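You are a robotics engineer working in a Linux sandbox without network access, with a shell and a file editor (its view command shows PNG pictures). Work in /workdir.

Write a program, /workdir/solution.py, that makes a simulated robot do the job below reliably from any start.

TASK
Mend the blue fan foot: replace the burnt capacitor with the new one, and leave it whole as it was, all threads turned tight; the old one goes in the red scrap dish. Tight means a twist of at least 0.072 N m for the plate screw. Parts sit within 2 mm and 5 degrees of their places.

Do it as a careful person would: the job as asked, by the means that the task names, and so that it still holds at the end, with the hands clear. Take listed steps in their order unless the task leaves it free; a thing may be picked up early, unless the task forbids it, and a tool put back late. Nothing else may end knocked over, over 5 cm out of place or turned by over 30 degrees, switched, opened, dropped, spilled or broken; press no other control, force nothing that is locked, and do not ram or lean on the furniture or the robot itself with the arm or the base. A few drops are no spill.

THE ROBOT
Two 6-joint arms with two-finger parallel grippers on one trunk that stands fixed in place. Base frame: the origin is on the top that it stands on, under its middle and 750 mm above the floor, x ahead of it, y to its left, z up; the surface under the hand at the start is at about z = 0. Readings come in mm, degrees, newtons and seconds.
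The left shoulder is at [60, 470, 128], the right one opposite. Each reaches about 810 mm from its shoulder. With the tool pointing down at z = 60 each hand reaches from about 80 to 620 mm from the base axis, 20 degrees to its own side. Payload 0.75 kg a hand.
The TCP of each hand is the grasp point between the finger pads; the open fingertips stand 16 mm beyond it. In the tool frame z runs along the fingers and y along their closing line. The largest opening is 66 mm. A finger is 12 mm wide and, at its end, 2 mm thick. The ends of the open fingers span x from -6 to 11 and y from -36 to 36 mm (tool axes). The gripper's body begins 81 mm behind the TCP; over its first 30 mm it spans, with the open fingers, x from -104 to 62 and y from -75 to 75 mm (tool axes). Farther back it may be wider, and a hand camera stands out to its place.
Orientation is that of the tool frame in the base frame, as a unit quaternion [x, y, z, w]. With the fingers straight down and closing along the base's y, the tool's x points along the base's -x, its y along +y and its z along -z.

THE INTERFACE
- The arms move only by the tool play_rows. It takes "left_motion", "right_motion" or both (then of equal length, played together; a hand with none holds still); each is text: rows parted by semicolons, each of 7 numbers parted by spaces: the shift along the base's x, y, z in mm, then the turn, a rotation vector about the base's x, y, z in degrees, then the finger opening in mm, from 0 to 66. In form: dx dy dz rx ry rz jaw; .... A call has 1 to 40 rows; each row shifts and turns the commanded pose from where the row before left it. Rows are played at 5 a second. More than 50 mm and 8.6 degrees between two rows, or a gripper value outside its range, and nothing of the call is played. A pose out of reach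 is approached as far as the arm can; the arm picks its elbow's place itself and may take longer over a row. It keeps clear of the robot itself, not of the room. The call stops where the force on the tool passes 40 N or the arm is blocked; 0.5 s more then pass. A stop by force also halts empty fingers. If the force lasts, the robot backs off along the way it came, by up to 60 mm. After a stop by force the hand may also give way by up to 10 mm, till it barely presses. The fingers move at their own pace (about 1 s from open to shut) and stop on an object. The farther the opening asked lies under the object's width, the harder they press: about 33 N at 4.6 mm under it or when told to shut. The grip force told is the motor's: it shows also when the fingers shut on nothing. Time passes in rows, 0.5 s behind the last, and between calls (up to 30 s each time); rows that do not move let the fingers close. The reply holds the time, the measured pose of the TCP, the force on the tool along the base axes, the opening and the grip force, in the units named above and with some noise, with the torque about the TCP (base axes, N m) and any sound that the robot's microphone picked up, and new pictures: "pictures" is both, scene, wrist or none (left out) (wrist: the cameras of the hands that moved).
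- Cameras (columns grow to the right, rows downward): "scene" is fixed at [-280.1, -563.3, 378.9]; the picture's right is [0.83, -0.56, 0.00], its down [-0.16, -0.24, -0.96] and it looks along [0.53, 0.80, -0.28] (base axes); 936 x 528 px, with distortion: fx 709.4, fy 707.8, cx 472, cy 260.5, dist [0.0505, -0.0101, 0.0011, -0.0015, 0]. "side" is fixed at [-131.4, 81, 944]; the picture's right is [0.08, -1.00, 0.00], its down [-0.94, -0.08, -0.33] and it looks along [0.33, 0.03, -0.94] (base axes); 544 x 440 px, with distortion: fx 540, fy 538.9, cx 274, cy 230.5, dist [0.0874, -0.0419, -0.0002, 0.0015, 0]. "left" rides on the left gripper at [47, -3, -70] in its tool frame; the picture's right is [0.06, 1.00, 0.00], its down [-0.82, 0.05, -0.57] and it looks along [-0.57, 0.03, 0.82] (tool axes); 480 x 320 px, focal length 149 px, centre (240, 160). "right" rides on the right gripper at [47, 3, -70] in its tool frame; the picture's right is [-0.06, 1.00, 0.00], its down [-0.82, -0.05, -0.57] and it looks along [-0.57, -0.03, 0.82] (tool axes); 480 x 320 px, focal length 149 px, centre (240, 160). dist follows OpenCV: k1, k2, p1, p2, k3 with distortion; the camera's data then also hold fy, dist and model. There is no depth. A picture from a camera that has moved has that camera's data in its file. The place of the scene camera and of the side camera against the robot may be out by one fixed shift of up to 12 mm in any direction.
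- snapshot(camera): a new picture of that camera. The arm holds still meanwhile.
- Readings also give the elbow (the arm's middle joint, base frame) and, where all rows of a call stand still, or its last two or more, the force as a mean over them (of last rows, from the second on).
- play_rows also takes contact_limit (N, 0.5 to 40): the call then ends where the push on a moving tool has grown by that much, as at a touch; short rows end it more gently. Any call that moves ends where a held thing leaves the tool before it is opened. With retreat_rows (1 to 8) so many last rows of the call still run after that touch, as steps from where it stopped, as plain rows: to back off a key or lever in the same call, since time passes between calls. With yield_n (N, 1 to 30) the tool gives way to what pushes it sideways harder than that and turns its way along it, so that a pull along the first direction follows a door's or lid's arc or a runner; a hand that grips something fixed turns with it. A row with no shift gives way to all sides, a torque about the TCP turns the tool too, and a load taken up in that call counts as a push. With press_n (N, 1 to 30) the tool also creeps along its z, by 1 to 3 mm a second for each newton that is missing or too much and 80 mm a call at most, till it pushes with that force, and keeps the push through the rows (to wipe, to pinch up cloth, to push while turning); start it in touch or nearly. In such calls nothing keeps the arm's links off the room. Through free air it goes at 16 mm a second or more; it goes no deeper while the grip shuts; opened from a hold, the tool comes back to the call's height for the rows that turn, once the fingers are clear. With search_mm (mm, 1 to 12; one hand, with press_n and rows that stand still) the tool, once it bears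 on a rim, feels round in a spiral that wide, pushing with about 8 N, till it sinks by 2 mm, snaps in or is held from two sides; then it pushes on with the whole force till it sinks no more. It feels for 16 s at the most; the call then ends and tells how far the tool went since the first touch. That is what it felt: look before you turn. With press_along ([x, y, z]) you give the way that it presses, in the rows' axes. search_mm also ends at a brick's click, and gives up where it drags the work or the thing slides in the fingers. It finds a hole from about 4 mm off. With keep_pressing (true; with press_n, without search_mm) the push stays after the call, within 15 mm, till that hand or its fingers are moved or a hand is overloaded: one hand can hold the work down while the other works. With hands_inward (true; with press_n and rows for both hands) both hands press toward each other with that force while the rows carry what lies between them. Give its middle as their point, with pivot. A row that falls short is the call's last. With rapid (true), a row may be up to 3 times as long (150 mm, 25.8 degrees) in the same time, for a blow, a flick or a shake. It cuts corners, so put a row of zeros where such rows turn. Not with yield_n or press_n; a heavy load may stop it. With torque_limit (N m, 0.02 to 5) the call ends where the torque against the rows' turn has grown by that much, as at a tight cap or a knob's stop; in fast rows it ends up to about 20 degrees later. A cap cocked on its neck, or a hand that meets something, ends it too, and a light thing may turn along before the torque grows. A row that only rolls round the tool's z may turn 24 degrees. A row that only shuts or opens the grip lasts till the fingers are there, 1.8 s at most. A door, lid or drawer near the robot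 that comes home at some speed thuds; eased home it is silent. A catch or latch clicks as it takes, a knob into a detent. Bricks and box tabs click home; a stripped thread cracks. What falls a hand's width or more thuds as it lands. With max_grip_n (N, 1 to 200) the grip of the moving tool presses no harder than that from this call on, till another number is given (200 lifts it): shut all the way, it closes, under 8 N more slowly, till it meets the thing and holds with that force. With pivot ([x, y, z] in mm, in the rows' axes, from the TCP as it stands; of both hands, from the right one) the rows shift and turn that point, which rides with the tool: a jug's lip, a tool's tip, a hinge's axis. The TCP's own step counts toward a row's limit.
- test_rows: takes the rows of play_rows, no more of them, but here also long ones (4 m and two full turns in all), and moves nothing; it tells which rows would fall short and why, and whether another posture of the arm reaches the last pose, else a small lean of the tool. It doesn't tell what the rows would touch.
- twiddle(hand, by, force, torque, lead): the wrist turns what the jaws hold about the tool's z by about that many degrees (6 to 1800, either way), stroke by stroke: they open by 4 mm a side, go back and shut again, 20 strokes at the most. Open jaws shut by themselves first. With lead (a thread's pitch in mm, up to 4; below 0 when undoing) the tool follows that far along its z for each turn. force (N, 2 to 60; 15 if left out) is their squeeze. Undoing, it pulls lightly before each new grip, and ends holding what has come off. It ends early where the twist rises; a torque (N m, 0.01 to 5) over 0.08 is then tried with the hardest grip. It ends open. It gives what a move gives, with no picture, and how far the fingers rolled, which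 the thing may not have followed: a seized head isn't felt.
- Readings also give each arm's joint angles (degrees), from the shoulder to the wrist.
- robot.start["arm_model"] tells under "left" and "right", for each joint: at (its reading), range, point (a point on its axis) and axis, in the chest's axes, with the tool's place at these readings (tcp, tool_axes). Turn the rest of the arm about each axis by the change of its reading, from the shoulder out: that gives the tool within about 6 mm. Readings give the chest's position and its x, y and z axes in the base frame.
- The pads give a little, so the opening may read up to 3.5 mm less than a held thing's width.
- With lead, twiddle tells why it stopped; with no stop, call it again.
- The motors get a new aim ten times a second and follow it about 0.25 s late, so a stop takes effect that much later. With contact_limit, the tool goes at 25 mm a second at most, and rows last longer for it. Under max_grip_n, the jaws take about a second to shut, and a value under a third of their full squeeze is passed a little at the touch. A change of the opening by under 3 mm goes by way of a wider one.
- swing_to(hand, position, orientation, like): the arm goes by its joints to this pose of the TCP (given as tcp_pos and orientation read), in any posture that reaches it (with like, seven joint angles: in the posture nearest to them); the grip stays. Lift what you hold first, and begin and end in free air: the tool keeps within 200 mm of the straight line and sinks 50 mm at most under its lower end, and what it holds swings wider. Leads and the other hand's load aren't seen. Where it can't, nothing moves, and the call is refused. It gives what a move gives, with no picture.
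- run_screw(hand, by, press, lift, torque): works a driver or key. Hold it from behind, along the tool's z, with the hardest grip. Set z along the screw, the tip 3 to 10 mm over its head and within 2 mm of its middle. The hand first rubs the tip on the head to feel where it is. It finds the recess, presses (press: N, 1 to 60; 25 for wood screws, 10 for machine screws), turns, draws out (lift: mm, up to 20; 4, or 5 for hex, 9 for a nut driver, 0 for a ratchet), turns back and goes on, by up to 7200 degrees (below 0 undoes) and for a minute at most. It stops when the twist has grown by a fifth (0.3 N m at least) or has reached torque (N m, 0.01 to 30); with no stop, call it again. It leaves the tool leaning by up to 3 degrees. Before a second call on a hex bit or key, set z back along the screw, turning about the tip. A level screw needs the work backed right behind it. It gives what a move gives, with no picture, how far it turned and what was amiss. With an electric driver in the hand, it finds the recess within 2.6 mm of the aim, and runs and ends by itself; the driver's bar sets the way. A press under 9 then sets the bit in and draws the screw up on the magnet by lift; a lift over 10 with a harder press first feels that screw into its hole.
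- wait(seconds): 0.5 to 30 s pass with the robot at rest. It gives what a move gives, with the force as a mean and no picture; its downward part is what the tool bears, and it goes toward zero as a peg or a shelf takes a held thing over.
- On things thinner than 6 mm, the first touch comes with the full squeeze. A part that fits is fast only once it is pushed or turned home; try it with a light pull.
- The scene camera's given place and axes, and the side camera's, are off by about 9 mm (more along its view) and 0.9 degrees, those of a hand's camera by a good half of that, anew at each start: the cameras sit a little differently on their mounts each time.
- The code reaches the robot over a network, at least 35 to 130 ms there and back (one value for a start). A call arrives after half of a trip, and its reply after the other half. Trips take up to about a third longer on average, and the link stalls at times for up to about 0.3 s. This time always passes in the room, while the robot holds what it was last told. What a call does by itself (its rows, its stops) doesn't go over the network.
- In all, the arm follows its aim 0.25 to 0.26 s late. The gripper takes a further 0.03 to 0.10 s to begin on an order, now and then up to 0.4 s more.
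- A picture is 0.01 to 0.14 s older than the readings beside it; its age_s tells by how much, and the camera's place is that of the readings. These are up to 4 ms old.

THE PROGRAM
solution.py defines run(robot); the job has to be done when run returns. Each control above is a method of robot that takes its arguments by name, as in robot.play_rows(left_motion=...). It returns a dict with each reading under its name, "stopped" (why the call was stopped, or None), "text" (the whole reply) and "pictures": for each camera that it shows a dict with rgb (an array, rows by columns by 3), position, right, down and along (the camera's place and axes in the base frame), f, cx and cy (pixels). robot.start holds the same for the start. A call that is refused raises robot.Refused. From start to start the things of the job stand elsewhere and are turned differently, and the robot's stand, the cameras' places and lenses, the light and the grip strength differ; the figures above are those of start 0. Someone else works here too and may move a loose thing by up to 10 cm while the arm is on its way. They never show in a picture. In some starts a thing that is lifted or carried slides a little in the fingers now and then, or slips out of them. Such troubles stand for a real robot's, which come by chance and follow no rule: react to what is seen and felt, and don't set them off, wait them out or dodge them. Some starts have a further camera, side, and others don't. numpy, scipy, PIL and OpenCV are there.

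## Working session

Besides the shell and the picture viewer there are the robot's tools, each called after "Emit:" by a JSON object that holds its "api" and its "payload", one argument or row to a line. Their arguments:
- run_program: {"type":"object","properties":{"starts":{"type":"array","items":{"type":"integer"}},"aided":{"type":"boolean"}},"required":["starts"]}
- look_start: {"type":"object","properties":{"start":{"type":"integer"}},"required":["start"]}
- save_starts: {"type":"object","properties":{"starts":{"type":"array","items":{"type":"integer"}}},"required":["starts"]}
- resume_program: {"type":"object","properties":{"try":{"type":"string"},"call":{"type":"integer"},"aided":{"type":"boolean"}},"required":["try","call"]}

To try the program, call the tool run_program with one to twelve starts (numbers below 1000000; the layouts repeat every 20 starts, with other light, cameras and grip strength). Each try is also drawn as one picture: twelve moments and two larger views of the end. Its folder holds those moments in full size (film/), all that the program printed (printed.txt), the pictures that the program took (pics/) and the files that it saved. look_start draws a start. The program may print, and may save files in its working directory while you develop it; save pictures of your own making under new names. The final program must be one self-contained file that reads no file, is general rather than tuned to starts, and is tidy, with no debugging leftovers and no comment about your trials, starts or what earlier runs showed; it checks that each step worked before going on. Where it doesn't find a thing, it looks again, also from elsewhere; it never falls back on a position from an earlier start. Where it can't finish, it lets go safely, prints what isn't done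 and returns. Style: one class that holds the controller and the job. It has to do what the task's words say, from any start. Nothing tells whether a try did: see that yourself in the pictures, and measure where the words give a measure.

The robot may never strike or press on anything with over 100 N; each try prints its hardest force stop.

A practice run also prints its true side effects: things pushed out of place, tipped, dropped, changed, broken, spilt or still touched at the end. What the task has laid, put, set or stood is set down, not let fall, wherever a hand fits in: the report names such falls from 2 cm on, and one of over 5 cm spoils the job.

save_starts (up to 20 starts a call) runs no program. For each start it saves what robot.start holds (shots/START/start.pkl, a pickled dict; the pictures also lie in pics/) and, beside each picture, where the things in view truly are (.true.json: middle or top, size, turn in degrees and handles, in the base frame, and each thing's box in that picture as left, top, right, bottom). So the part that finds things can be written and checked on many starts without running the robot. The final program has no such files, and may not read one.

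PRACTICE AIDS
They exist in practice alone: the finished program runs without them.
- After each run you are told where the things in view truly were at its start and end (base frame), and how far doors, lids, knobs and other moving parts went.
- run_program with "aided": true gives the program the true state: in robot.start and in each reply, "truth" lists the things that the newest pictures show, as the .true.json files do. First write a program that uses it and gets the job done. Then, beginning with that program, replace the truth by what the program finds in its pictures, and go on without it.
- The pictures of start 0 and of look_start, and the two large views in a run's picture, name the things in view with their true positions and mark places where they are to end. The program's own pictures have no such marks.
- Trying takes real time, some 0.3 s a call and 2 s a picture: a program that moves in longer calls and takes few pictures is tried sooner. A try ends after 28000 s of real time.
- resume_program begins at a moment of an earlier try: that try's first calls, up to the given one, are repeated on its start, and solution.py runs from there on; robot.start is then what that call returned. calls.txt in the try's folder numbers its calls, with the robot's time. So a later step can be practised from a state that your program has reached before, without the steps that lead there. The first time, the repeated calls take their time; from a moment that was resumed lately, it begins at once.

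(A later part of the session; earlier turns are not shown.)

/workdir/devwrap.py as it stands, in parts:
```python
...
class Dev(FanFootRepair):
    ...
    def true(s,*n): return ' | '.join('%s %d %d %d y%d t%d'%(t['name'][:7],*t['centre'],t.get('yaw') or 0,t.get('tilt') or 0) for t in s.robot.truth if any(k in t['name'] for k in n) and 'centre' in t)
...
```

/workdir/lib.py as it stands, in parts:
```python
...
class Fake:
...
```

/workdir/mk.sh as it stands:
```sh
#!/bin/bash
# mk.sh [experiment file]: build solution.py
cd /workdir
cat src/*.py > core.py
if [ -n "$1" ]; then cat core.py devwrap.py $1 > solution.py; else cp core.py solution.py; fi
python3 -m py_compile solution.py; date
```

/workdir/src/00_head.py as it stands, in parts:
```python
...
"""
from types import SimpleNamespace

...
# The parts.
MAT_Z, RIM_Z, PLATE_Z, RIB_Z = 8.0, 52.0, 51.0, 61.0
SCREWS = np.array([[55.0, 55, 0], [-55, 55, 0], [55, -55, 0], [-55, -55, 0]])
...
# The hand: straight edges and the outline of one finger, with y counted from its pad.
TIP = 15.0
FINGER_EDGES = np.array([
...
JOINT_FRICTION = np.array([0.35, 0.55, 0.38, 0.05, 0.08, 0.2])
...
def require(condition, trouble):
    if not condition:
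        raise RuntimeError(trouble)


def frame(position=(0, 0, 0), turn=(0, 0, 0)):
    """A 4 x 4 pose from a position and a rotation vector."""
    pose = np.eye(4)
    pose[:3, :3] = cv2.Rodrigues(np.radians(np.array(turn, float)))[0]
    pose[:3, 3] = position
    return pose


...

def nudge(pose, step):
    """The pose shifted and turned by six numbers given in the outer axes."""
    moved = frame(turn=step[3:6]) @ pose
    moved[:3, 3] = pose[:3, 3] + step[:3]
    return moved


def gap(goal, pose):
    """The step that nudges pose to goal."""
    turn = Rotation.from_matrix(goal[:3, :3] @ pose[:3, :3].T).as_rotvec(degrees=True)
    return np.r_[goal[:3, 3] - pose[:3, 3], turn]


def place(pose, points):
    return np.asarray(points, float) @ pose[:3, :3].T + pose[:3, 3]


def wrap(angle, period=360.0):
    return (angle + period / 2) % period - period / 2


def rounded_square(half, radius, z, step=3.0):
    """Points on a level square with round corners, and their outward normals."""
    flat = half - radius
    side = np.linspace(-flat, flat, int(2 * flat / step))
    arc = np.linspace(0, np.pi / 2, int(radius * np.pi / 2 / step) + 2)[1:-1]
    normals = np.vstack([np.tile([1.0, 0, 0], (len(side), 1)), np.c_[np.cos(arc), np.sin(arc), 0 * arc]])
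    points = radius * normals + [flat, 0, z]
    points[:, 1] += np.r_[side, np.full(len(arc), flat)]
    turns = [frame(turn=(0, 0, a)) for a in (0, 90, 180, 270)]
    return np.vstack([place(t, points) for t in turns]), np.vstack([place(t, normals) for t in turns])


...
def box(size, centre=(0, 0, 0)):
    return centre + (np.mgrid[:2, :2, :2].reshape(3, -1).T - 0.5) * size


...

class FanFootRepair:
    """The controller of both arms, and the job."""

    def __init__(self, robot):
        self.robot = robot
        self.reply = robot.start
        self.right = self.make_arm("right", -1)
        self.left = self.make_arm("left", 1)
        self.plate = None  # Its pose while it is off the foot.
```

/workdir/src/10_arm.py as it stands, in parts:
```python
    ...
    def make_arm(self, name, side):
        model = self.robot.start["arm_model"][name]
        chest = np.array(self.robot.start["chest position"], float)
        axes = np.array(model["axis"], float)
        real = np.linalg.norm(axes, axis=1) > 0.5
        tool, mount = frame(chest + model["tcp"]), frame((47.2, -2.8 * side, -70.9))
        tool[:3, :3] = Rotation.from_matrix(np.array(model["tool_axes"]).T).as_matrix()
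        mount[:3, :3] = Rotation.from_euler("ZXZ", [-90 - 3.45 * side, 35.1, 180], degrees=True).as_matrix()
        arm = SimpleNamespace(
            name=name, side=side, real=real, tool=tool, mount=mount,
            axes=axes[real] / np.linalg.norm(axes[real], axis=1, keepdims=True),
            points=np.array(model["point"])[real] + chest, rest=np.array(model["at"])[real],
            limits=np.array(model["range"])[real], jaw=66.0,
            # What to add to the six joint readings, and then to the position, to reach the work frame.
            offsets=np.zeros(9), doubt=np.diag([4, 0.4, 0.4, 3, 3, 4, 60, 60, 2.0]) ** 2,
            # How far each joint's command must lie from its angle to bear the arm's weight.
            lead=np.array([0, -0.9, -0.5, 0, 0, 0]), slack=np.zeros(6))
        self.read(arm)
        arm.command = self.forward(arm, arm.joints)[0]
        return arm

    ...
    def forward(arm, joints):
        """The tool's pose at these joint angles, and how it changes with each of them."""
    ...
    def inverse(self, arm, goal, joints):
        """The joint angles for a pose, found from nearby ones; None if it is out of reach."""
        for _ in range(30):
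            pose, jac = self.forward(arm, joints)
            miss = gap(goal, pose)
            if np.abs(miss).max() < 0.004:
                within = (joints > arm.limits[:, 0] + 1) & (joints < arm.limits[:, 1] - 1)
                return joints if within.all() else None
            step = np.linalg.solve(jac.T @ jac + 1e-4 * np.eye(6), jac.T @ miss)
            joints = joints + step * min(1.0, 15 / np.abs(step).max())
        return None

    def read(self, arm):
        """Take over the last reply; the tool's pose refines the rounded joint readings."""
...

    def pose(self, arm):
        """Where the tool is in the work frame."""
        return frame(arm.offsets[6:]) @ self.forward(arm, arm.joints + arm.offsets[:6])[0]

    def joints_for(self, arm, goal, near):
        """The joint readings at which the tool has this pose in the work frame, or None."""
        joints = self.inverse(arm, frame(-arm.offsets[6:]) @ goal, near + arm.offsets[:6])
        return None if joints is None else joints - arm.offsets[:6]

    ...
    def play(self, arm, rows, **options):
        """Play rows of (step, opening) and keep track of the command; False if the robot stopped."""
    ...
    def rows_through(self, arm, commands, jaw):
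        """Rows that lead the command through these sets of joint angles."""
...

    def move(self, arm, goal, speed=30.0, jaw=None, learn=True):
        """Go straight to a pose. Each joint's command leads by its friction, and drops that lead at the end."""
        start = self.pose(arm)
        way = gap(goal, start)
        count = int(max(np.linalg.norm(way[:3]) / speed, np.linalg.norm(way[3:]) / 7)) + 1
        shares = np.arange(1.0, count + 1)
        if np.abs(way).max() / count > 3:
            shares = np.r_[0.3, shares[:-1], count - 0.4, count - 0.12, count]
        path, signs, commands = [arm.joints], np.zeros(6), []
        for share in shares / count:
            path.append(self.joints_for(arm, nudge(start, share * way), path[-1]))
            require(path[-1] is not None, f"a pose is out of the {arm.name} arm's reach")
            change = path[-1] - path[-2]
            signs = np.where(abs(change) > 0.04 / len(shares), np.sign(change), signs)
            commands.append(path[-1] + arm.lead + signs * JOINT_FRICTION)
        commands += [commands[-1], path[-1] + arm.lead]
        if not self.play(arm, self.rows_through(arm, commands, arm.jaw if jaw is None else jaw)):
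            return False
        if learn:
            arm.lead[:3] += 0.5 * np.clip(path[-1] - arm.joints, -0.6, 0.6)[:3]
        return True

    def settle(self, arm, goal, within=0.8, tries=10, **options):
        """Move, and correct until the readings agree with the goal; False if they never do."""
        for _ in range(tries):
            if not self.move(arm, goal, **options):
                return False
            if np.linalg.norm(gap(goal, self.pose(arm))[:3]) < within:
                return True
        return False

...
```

View /workdir/tmp/m.png

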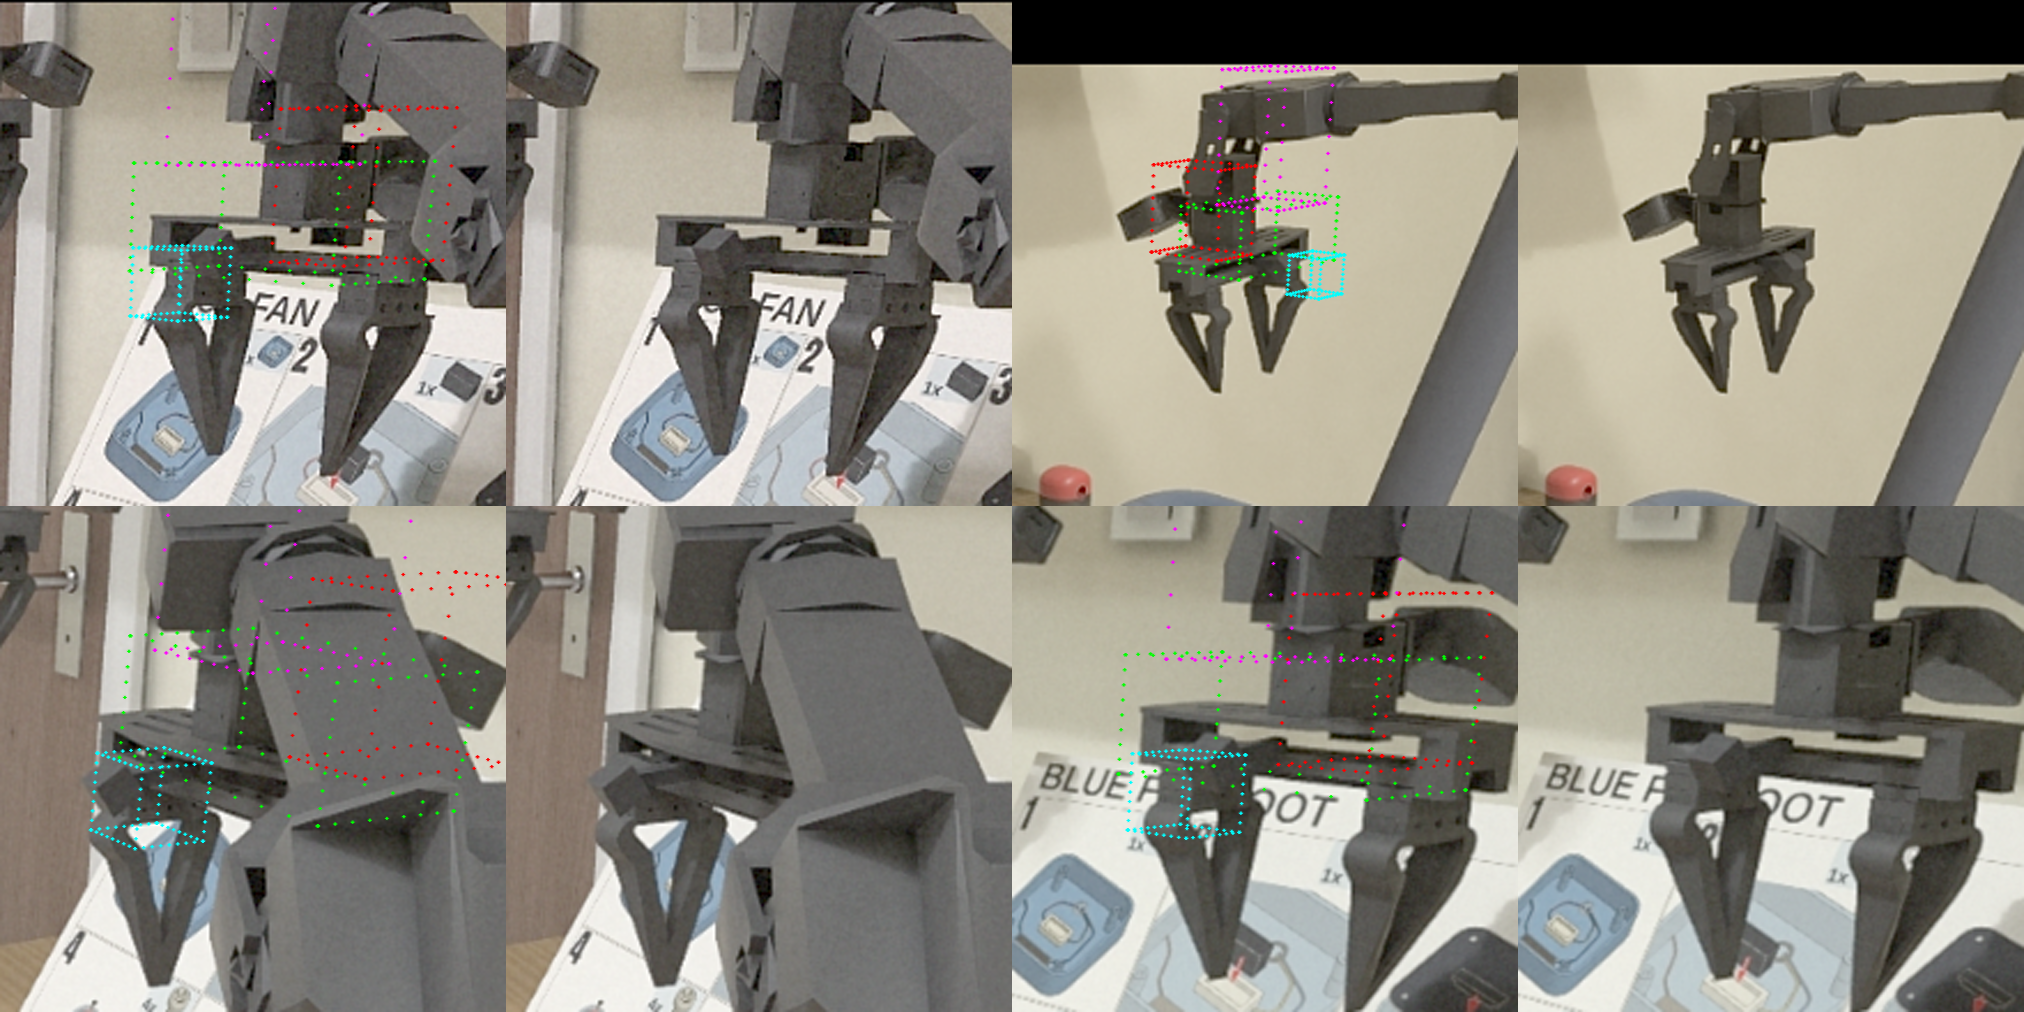

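```bash
cd /workdir && python3 - <<'E'
s=open('src/10_arm.py').read()
s=s.replace('''            if np.abs(miss).max() < 0.004:
''','''            if np.abs(miss).max() < 0.004:
                joints = wrap(joints)
''')
s=s.replace('''    def joints_for(self, arm, goal, near):
        """The joint readings at which the tool has this pose in the work frame, or None."""
''','''    def joints_for(self, arm, goal, near=None):
        """The joint readings at which the tool has this pose in the work frame, or None."""
        near = arm.joints if near is None else near
''')
s=s.replace('''    def pose(self, arm):
        """Where the tool is in the work frame."""
        return frame(arm.offsets[6:]) @ self.forward(arm, arm.joints + arm.offsets[:6])[0]
''','''    def pose(self, arm, joints=None):
        """Where the tool is in the work frame, now or at these joint readings."""
        joints = arm.joints if joints is None else joints
        return frame(arm.offsets[6:]) @ self.forward(arm, joints + arm.offsets[:6])[0]
''')
i=s.index('    def move('); k=s.index('    def settle(')
s=s[:i]+'''    def follow(self, arm, path, jaw, learn=True):
        """Go through joint readings. Each command leads by the joint's friction, and drops that lead at the end."""
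        signs, commands = np.zeros(6), []
        for last, joints in zip([arm.joints, *path], path):
            signs = np.where(abs(joints - last) > 0.04 / len(path), np.sign(joints - last), signs)
            commands.append(joints + arm.lead + signs * JOINT_FRICTION)
        commands += [commands[-1], path[-1] + arm.lead]
        if not self.play(arm, self.rows_through(arm, commands, arm.jaw if jaw is None else jaw)):
            return False
        if learn:
            arm.lead[:3] += 0.5 * np.clip(path[-1] - arm.joints, -0.6, 0.6)[:3]
        return True

    def move(self, arm, goal, speed=30.0, jaw=None, learn=True):
        """Go straight to a pose; speed is in mm a row."""
        start, path = self.pose(arm), [arm.joints]
        way = gap(goal, start)
        for share in eased(max(np.linalg.norm(way[:3]) / speed, np.linalg.norm(way[3:]) / 7), np.abs(way).max()):
            path.append(self.joints_for(arm, nudge(start, share * way), path[-1]))
            require(path[-1] is not None, f"a pose is out of the {arm.name} arm's reach")
        return self.follow(arm, path[1:], jaw, learn)

    def travel(self, arm, goal, jaw=None):
        """Go to a pose by the joints; over the top of everything where the direct way isn't clear."""
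        def direct(pose):
            end = self.joints_for(arm, pose)
            require(end is not None, f"a pose is out of the {arm.name} arm's reach")
            way = np.linalg.norm(gap(pose, self.pose(arm))[:3])
            return [arm.joints + share * (end - arm.joints)
                    for share in eased(max(way / 35, np.abs(end - arm.joints).max() / 7), 99)]
        jaw = arm.jaw if jaw is None else jaw
        room = [self.clearance(arm, joints, max(jaw, arm.opening)) for joints in [arm.joints, *direct(goal)]]
        if min(room) > min(12, room[0] - 2, room[-1] - 2):
            return self.follow(arm, direct(goal), jaw)
        return (self.move(arm, self.overhead(arm, self.pose(arm)))
                and self.follow(arm, direct(self.overhead(arm, goal)), jaw) and self.move(arm, goal))

    def overhead(self, arm, pose):
        """The pose lifted over everything, and drawn in as far as that needs."""
        lifted = raised(pose, max(OVERHEAD_Z - pose[2, 3], 0))
        inward = (arm.points[1] + arm.offsets[6:] - pose[:3, 3]) * [0.03, 0.03, 0]
        for _ in range(10):
            joints = self.joints_for(arm, lifted)
            if joints is not None and joints[2] > 20:
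                break
            lifted = frame(inward) @ lifted
        return lifted

    def clearance(self, arm, joints, jaw):
        """How far the hand and forearm are from the foot, the screwdriver and the leaflet's side of the table."""
        tool = self.pose(arm, joints)
        fingers = FINGER + [0, jaw / 2, 0]
        points = place(tool, np.vstack([HAND, fingers, fingers * [1, -1, 1]]))
        x, y, z = points.T
        out = square_distance(points, 80, 30)
        room = [np.maximum(abs(out + 2.5) - 2.5, z - RIM_Z), 0.8 * (FRONT_X + 0.7 * z - x),
                np.max([abs(out - 8) - 8, np.minimum(abs(x), abs(y)) - 31, z - CLEAT_Z], axis=0)]
        if self.holder is not None and arm.load is not self.bit:
            upper = self.pose(arm, np.r_[joints[:3], arm.rest[3:] - arm.offsets[3:6]]) @ np.linalg.inv(arm.tool)
            for body, radius in ((points, 20), (np.linspace(*place(upper, arm.points[[2, 4]]), 20), 55)):
                room.append(np.hypot(np.hypot(*(body - self.holder)[:, :2].T), np.maximum(body[:, 2] - 198, 0)) - radius)
        return min(part.min() for part in room)

'''+s[k:]
s=s.replace("limits=np.array(model[\"range\"])[real], jaw=66.0,","limits=np.array(model[\"range\"])[real], jaw=66.0, load=None,")
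s=s.replace("if self.holder is not None and arm.load is not self.bit:","if self.holder is not None:")
open('src/10_arm.py','w').write(s)

s=open('src/00_head.py').read()
s=s.replace("MAT_Z, RIM_Z, PLATE_Z, RIB_Z = 8.0, 52.0, 51.0, 61.0","MAT_Z, CLEAT_Z, RIM_Z, PLATE_Z = 8.0, 24.0, 52.0, 51.0\nOVERHEAD_Z, FRONT_X = 255.0, 175.0")
s=s.replace('''def nudge(''','''def raised(pose, height):
    return frame((0, 0, height)) @ pose


def nudge(''')
s=s.replace('''def rounded_square(''','''def eased(rows, length):
    """The shares of a way that are done after each row; a fast move gets a soft start and end."""
    count = int(rows) + 1
    shares = np.arange(1.0, count + 1)
    return (np.r_[0.3, shares[:-1], count - 0.4, count - 0.12, count] if length / count > 3 else shares) / count


def square_distance(points, half, radius):
    """How far points lie outside a level square with round corners."""
    local = abs(np.asarray(points)[..., :2]) - (half - radius)
    return np.linalg.norm(np.maximum(local, 0), axis=-1) + np.minimum(local.max(-1), 0) - radius


def filled(low, high, spacing=12.0):
    """A grid of points that fills a box."""
    axes = [np.linspace(a, b, int((b - a) / spacing) + 2) for a, b in zip(low, high)]
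    return np.stack(np.meshgrid(*axes), -1).reshape(-1, 3)


def rounded_square(''')
s=s.replace('''

class FanFootRepair:''','''# The room that the hand takes up: rail, camera, bracket and wrist; and one finger.
HAND = np.vstack([filled((-42, -75, -108), (16, 75, -81)), filled((16, -16, -95), (62, 16, -65)),
                  filled((-104, -24, -152), (-20, 24, -98)), filled((-30, -32, -235), (30, 32, -108), 25)])
FINGER = np.vstack([np.linspace(*ends, 10) for ends in (
    ((8, 2, 15), (18, 24, -33)), ((-2, 2, 15), (-31, 7, -66)), ((-2, 2, 15), (-20, 38, -66)))])


class FanFootRepair:''')
s=s.replace('''        self.plate = None''','''        self.holder = None  # The mouth of the screwdriver's holder.
        self.plate = None''')
open('src/00_head.py','w').write(s)
E
cat > src/60_capacitor.py <<'E'

    # ------------------------------------------------------------------ the capacitors

    def plan_grip(self, pose, goals, arms):
        """The arm, grip, opening and goal that move a capacitor from its pose to one of the goals with most room."""
        def room(arm, tool, jaw):
            postures = [self.joints_for(arm, raised(tool, height)) for height in (0, 70)]
            if any(joints is None or joints[2] < 25 or abs(joints[5]) > 168 for joints in postures):
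                return -np.inf
            return min(self.clearance(arm, postures[0], jaw), self.clearance(arm, postures[1], 66), 12,
                       postures[1][2] / 4)
        best = 0, None
        for tilt, turn in product((0, -15, 15, -30, 30, -45, 45), (0, 180, 90, 270)):
            grip = frame((0, 0, 3), (0, 0, turn)) @ frame(turn=(0, 180 + tilt, 0)) @ frame((-PAD_X, 0, 2 - TIP))
            jaw, merit = (52, 7 - abs(tilt) / 12) if turn % 180 else (30, 10 - abs(tilt) / 12)
            for arm, goal in product(arms, goals):
                if merit + 12 > best[0]:
                    least = min(room(arm, pose @ grip, jaw), room(arm, goal @ grip, jaw - 8))
                    if least > 1 and merit + least > best[0]:
                        best = merit + least, (arm, grip, jaw, goal)
        require(best[1], "no hand gets at the capacitor")
        return best[1]
E
sed -i 's/^from types import SimpleNamespace/from itertools import product\nfrom types import SimpleNamespace/; s/^TIP = 15.0/TIP, PAD_X = 15.0, 3.3/' src/00_head.py
./mk.sh; cat > tmp/b2.py <<'E'
from lib import *
import json,glob,time
for s in range(20):
    T={}
    for f in glob.glob(f'shots/{s}/pics/*.true.json'):
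        for t in json.load(open(f))['things']:
            if 'centre' in t: T[t['name']]=t
    fy=T['bottom plate']['centre'][1]; O=np.array([185,fy,0])
    j=FanFootRepair(Fake(pickle.load(open(f'shots/{s}/start.pkl','rb'))))
    for a in (j.left,j.right): a.offsets[6:8]=-185,-min(fy,30)
    j.holder=np.array([72,-205,83.]); c=T['new capacitor']; t=time.time()
    P=frame(c['centre']-O,(0,0,c['yaw']))
    if P[0,3]>120: P[1,3]+=fy-min(fy,30)
    a,g,jaw,goal=j.plan_grip(P,[frame((0,0,31.5),(0,0,y)) for y in (90,-90)],(j.right,j.left))
    print(s,P[:3,3],a.name,jaw,'tilt %.0f'%np.degrees(np.arcsin(g[2,0])),j.joints_for(a,P@g),'%.1f %.1f'%(j.clearance(a,j.joints_for(a,P@g),jaw),time.time()-t))
E
./py tmp/b2.py
```

```text
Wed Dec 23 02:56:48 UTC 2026
0 [ -44.00 -193.00   21.00] right 30 tilt -0 [ 75.80   4.33 123.99  -0.06  51.69 -95.21] 37.8 0.0
1 [138.00 -94.00  13.00] right 30 tilt -0 [57.06 32.64 80.87  0.00 66.53  4.01] 21.5 0.0
2 [  44.00 -147.00   21.00] left 52 tilt 30 [  76.92   37.90   76.02  -13.71   37.93 -154.39] 10.1 2.8
3 [155.00 -95.00  13.00] right 30 tilt -0 [  55.73   33.48   79.38   -0.04   67.13 -104.30] 15.7 0.0
4 [ -44.00 -148.00   21.00] right 30 tilt -0 [ 76.99  11.72 113.45   0.01  54.88   3.94] 32.6 0.2
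5 [135.00 -45.00  13.00] right 30 tilt -0 [ 60.47  40.53  66.66  -0.02  72.85 -33.57] 13.4 0.1
6 [152.00 -22.00  13.00] left 30 tilt -0 [ 58.90  42.45  63.09   0.03  74.42 153.84] 12.4 0.1
7 [  63.00 -142.00   21.00] right 30 tilt 30 [ 65.64  38.82  74.32  -6.19  96.30 -11.46] 10.9 1.9
8 [  -2.00 -199.00   21.00] right 52 tilt 15 [ 78.00   7.06 122.25 -18.46  54.28 -70.75] 15.3 2.1
9 [ -47.00 -188.00   21.00] right 30 tilt -0 [  76.19    4.51  123.73   -0.01   51.71 -156.85] 34.5 0.0
10 [ -11.00 -210.00   21.00] right 30 tilt 30 [ 60.52  -8.92 148.12  42.50  17.18 118.15] 29.2 1.4
11 [144.00  48.00  13.00] left 30 tilt -0 [  55.94   30.36   84.90   -0.05   64.72 -106.08] 24.9 0.2
12 [ -1.00 143.00  21.00] left 30 tilt -0 [ 67.07   4.53 123.74   0.03  51.70 155.01] 34.5 0.1
13 [-40.00 125.00  21.00] left 30 tilt -0 [ 74.72   6.23 121.38   0.01  52.44  17.66] 15.0 0.1
14 [149.00  58.00  13.00] left 30 tilt -0 [54.28 30.20 85.17  0.01 64.68 10.23] 14.7 0.1
15 [  55.00 -124.00   21.00] right 30 tilt -0 [ 64.87  20.21 100.26  -0.06  59.55 -70.14] 11.1 0.2
16 [141.00 -91.00  13.00] right 30 tilt -0 [ 57.36  32.74  80.76  -0.05  66.52 -95.67] 25.5 0.0
17 [ -35.00 -130.00   21.00] right 30 tilt -0 [  76.65   13.89  110.26   -0.04   55.81 -140.37] 12.4 0.0
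18 [ -47.00 -112.00   21.00] right 30 tilt -30 [ 90.70   1.40 134.82 -46.20  33.39  89.67] 14.0 1.4
19 [ 15.00 109.00  21.00] left 52 tilt 15 [ 59.88   5.64 124.18  17.42  41.73 117.64] 8.6 3.4
```

```bash
cd /workdir && ls && wc -l src/*.py && cat src/00_head.py
```

```text
__pycache__
core.py
dbg
dev.py
dev2.py
devwrap.py
e.py
exp1.py
exp2.py
exp3.py
exp4.py
exp5.py
lib.py
mk.sh
mont.py
pics
plot.py
py
runs
shots
solution.py
src
start0
tmp
vis.py
  234 src/00_head.py
  233 src/10_arm.py
  170 src/20_sight.py
   34 src/30_setup.py
    7 src/40_screws.py
   22 src/60_capacitor.py
    3 src/90_tail.py
  703 total
"""Replace the capacitor in the blue fan foot.

All places are in the work frame: its origin lies on the table under the middle
of the foot, its axes run along the foot's sides. Each hand learns how its joint
readings map to that frame from what its own camera sees of the foot's rim.
Lengths are in mm, angles in degrees.
"""
from itertools import product
from types import SimpleNamespace

import cv2
import numpy as np
from scipy import ndimage
from scipy.spatial.transform import Rotation

# The parts.
MAT_Z, CLEAT_Z, RIM_Z, PLATE_Z = 8.0, 24.0, 52.0, 51.0
OVERHEAD_Z, FRONT_X = 255.0, 175.0
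SCREWS = np.array([[55.0, 55, 0], [-55, 55, 0], [55, -55, 0], [-55, -55, 0]])
BOSS_Z, HEAD_HEIGHT, PITCH = 48.0, 3.1, 0.7
CAPACITOR = np.array([37.0, 15.0, 25.0])

# The hand: straight edges and the outline of one finger, with y counted from its pad.
TIP, PAD_X = 15.0, 3.3
FINGER_EDGES = np.array([
    [[17.76, 23.03, -33.42], [7.92, 0.76, 16.3]], [[11.61, 0.1, 14.7], [2.06, -0.07, 14.99]],
    [[-0.95, -0.28, 17.22], [-26.01, 6.75, -52.09]], [[3.65, 6.1, -20.23], [9.66, 6.07, -43.11]],
    [[10.13, 6.37, -44.49], [19.15, 7.59, -54.1]], [[18.65, 7.69, -56.49], [7.48, 7.55, -56.57]]])
FINGER_OUTLINE = np.array([[9, 0, 16], [0, 0, 16], [-31, 7, -66], [-31, 7, -85],
                           [-31, 300, -85], [18, 300, -33], [18, 23, -33]], float)
JOINT_FRICTION = np.array([0.35, 0.55, 0.38, 0.05, 0.08, 0.2])
STILL = np.zeros(6)
POSE_SCATTER = np.array([0.3, 0.3, 0.3, 0.1, 0.1, 0.1])


def require(condition, trouble):
    if not condition:
        raise RuntimeError(trouble)


def frame(position=(0, 0, 0), turn=(0, 0, 0)):
    """A 4 x 4 pose from a position and a rotation vector."""
    pose = np.eye(4)
    pose[:3, :3] = cv2.Rodrigues(np.radians(np.array(turn, float)))[0]
    pose[:3, 3] = position
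    return pose


def upright(position, yaw):
    """The tool pointing down, with its camera looking toward yaw."""
    return frame(position, (0, 0, yaw)) @ frame(turn=(0, 180, 0))


def raised(pose, height):
    return frame((0, 0, height)) @ pose


def nudge(pose, step):
    """The pose shifted and turned by six numbers given in the outer axes."""
    moved = frame(turn=step[3:6]) @ pose
    moved[:3, 3] = pose[:3, 3] + step[:3]
    return moved


def gap(goal, pose):
    """The step that nudges pose to goal."""
    turn = Rotation.from_matrix(goal[:3, :3] @ pose[:3, :3].T).as_rotvec(degrees=True)
    return np.r_[goal[:3, 3] - pose[:3, 3], turn]


def place(pose, points):
    return np.asarray(points, float) @ pose[:3, :3].T + pose[:3, 3]


def wrap(angle, period=360.0):
    return (angle + period / 2) % period - period / 2


def eased(rows, length):
    """The shares of a way that are done after each row; a fast move gets a soft start and end."""
    count = int(rows) + 1
    shares = np.arange(1.0, count + 1)
    return (np.r_[0.3, shares[:-1], count - 0.4, count - 0.12, count] if length / count > 3 else shares) / count


def square_distance(points, half, radius):
    """How far points lie outside a level square with round corners."""
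    local = abs(np.asarray(points)[..., :2]) - (half - radius)
    return np.linalg.norm(np.maximum(local, 0), axis=-1) + np.minimum(local.max(-1), 0) - radius


def filled(low, high, spacing=12.0):
    """A grid of points that fills a box."""
    axes = [np.linspace(a, b, int((b - a) / spacing) + 2) for a, b in zip(low, high)]
    return np.stack(np.meshgrid(*axes), -1).reshape(-1, 3)


def rounded_square(half, radius, z, step=3.0):
    """Points on a level square with round corners, and their outward normals."""
    flat = half - radius
    side = np.linspace(-flat, flat, int(2 * flat / step))
    arc = np.linspace(0, np.pi / 2, int(radius * np.pi / 2 / step) + 2)[1:-1]
    normals = np.vstack([np.tile([1.0, 0, 0], (len(side), 1)), np.c_[np.cos(arc), np.sin(arc), 0 * arc]])
    points = radius * normals + [flat, 0, z]
    points[:, 1] += np.r_[side, np.full(len(arc), flat)]
    turns = [frame(turn=(0, 0, a)) for a in (0, 90, 180, 270)]
    return np.vstack([place(t, points) for t in turns]), np.vstack([place(t, normals) for t in turns])


def circle(radius, centre, count=24):
    angles = np.arange(count) * 2 * np.pi / count
    return centre + radius * np.c_[np.cos(angles), np.sin(angles), 0 * angles]


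def box(size, centre=(0, 0, 0)):
    return centre + (np.mgrid[:2, :2, :2].reshape(3, -1).T - 0.5) * size


def robust_step(residuals, x, prior):
    """One Gauss-Newton step with Cauchy weights; prior is the information that holds x at zero."""
    r = residuals(x)
    jac = np.array([(residuals(x + 1e-3 * e) - r) / 1e-3 for e in np.eye(len(x))]).T
    dx = np.zeros(len(x))
    for _ in range(8):
        weighted = jac.T / (1 + (r + jac @ dx) ** 2)
        information = weighted @ jac + prior
        dx = -np.linalg.solve(information, weighted @ r + prior @ x)
    return x + dx, r + jac @ dx, information


def project(view, camera, points):
    local = (np.asarray(points, float) - camera[:3, 3]) @ camera[:3, :3]
    return view.centre + view.f * local[..., :2] / np.maximum(local[..., 2:], 1e-3)


def back_project(view, camera, pixels, z):
    flat = (np.asarray(pixels, float) - view.centre) / view.f
    rays = np.concatenate([flat, np.ones(flat.shape[:-1] + (1,))], -1) @ camera[:3, :3].T
    return camera[:3, 3] + rays * (z - camera[2, 3]) / np.minimum(rays[..., 2:], -1e-3)


def sample(image, pixels):
    if image.ndim == 3:
        return np.stack([sample(channel, pixels) for channel in cv2.split(image)], -1)
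    return ndimage.map_coordinates(image, [pixels[..., 1], pixels[..., 0]], order=1, mode="nearest")


def edge_pixels(view, camera, points, tangents):
    """Where points of an edge fall in the picture, and the edge's unit normals there."""
    pixels = project(view, camera, points)
    along = project(view, camera, points + 0.1 * tangents) - pixels
    along /= np.linalg.norm(along, axis=1, keepdims=True) + 1e-12
    return pixels, np.c_[along[:, 1], -along[:, 0]]


def find_edges(image, pixels, normals, reach):
    """The steepest rise, or change of colour, within reach along each normal: its place and its slope."""
    steps = np.arange(-reach - 1, reach + 1.01, 0.25)
    line = pixels[:, None] + steps[:, None] * normals[:, None]
    aside = np.c_[-normals[:, 1], normals[:, 0]][:, None]
    profile = sum(sample(image, line + k * aside) for k in (-1, 0, 1)) / 3
    slope = 4 * ndimage.gaussian_filter1d(profile, 2.5, axis=1, order=1, mode="nearest")
    if image.ndim == 3:
        slope = np.sqrt(slope.mean(2) ** 2 + 6 * slope.var(2))
    row = np.arange(len(pixels))
    at = np.argmax((slope * np.exp(-0.5 * (steps / reach) ** 2))[:, 4:-4], axis=1) + 4
    for _ in range(3):
        at = at + (slope[row, at + 1] > slope[row, at]) - 1 * (slope[row, at - 1] > slope[row, at])
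    before, peak, after = slope[row, at - 1], slope[row, at], slope[row, at + 1]
    offset = steps[at] + 0.125 * np.clip((before - after) / np.minimum(before - 2 * peak + after, -1e-9), -2, 2)
    return pixels + offset[:, None] * normals, np.where(abs(offset) < reach, peak, 0)


def top_view(view, image, centre, half, cell, z):
    """The image as seen from above on a level plane, and the place of each of its cells."""
    steps = np.arange(-round(half / cell), round(half / cell) + 1) * cell
    places = np.stack(np.meshgrid(centre[0] + steps, centre[1] + steps, z, indexing="ij"), -1)[:, :, 0]
    pixels = project(view, view.camera, places).astype(np.float32)
    return cv2.remap(image, pixels[..., 0], pixels[..., 1], cv2.INTER_LINEAR), places


def silhouette(view, pose, parts):
    """Points and tangents along the outlines of a body's convex parts, in the body's frame."""
    points, tangents = [], []
    for part in parts:
        pixels = np.clip(project(view, view.camera, place(pose, part)), -2000, 2000)
        hull = cv2.convexHull(pixels.astype(np.float32), returnPoints=False)[:, 0]
        for i, j in zip(hull, np.roll(hull, -1)):
            count = min(int(np.linalg.norm(pixels[j] - pixels[i]) / 2.5) + 1, 30)
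            points.append(part[i] + (np.arange(count)[:, None] + 0.5) / count * (part[j] - part[i]))
            tangents += [(part[j] - part[i]) / np.linalg.norm(part[j] - part[i])] * count
    return np.vstack(points), np.array(tangents)


def fit_body(view, image, pose, parts, spread, reaches=(6, 4, 2.5, 1.5)):
    """Fit a body's pose to its outline; gives the pose and the share of the visible outline that agrees."""
    x = np.zeros(6)
    for reach in reaches:
        guess = pose @ frame(x[:3], x[3:])
        points, tangents = silhouette(view, guess, parts)
        pixels, normals = edge_pixels(view, view.camera, place(guess, points), tangents @ guess[:3, :3].T)
        found, slope = find_edges(image, pixels, normals, reach)
        visible = sample(view.free, pixels) > 0.99
        weight = visible * (slope > 2) * np.clip(slope / 10, 0.3, 1) * 4 / reach

        def misses(step):
            moved = place(pose @ frame(step[:3], step[3:]), points)
            return ((project(view, view.camera, moved) - found) * normals).sum(1)
        x = robust_step(lambda step: misses(step) * weight, x, np.diag(np.array(spread, float) ** -2))[0]
    return pose @ frame(x[:3], x[3:]), np.sum((abs(misses(x)) < 0.9) & (weight > 0)) / max(visible.sum(), 12)


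# The plate as convex parts, counted from the middle of its top: the slab, the rib and the screw heads.
SCREW_HEAD = np.vstack([circle(4, (0, 0, 0.6)), circle(4, (0, 0, 2.8)), circle(3.4, (0, 0, 3.7))])
PLATE = [np.vstack([rounded_square(74.3, 24.3, z, 8)[0] for z in (0, -3)]), box((14, 61, 10), (0, 0, 5)),
         *(SCREW_HEAD + screw for screw in SCREWS)]
# The room that the hand takes up: rail, camera, bracket and wrist; and one finger.
HAND = np.vstack([filled((-42, -75, -108), (16, 75, -81)), filled((16, -16, -95), (62, 16, -65)),
                  filled((-104, -24, -152), (-20, 24, -98)), filled((-30, -32, -235), (30, 32, -108), 25)])
FINGER = np.vstack([np.linspace(*ends, 10) for ends in (
    ((8, 2, 15), (18, 24, -33)), ((-2, 2, 15), (-31, 7, -66)), ((-2, 2, 15), (-20, 38, -66)))])


class FanFootRepair:
    """The controller of both arms, and the job."""

    def __init__(self, robot):
        self.robot = robot
        self.reply = robot.start
        self.right = self.make_arm("right", -1)
        self.left = self.make_arm("left", 1)
        self.holder = None  # The mouth of the screwdriver's holder.
        self.plate = None  # Its pose while it is off the foot.
```

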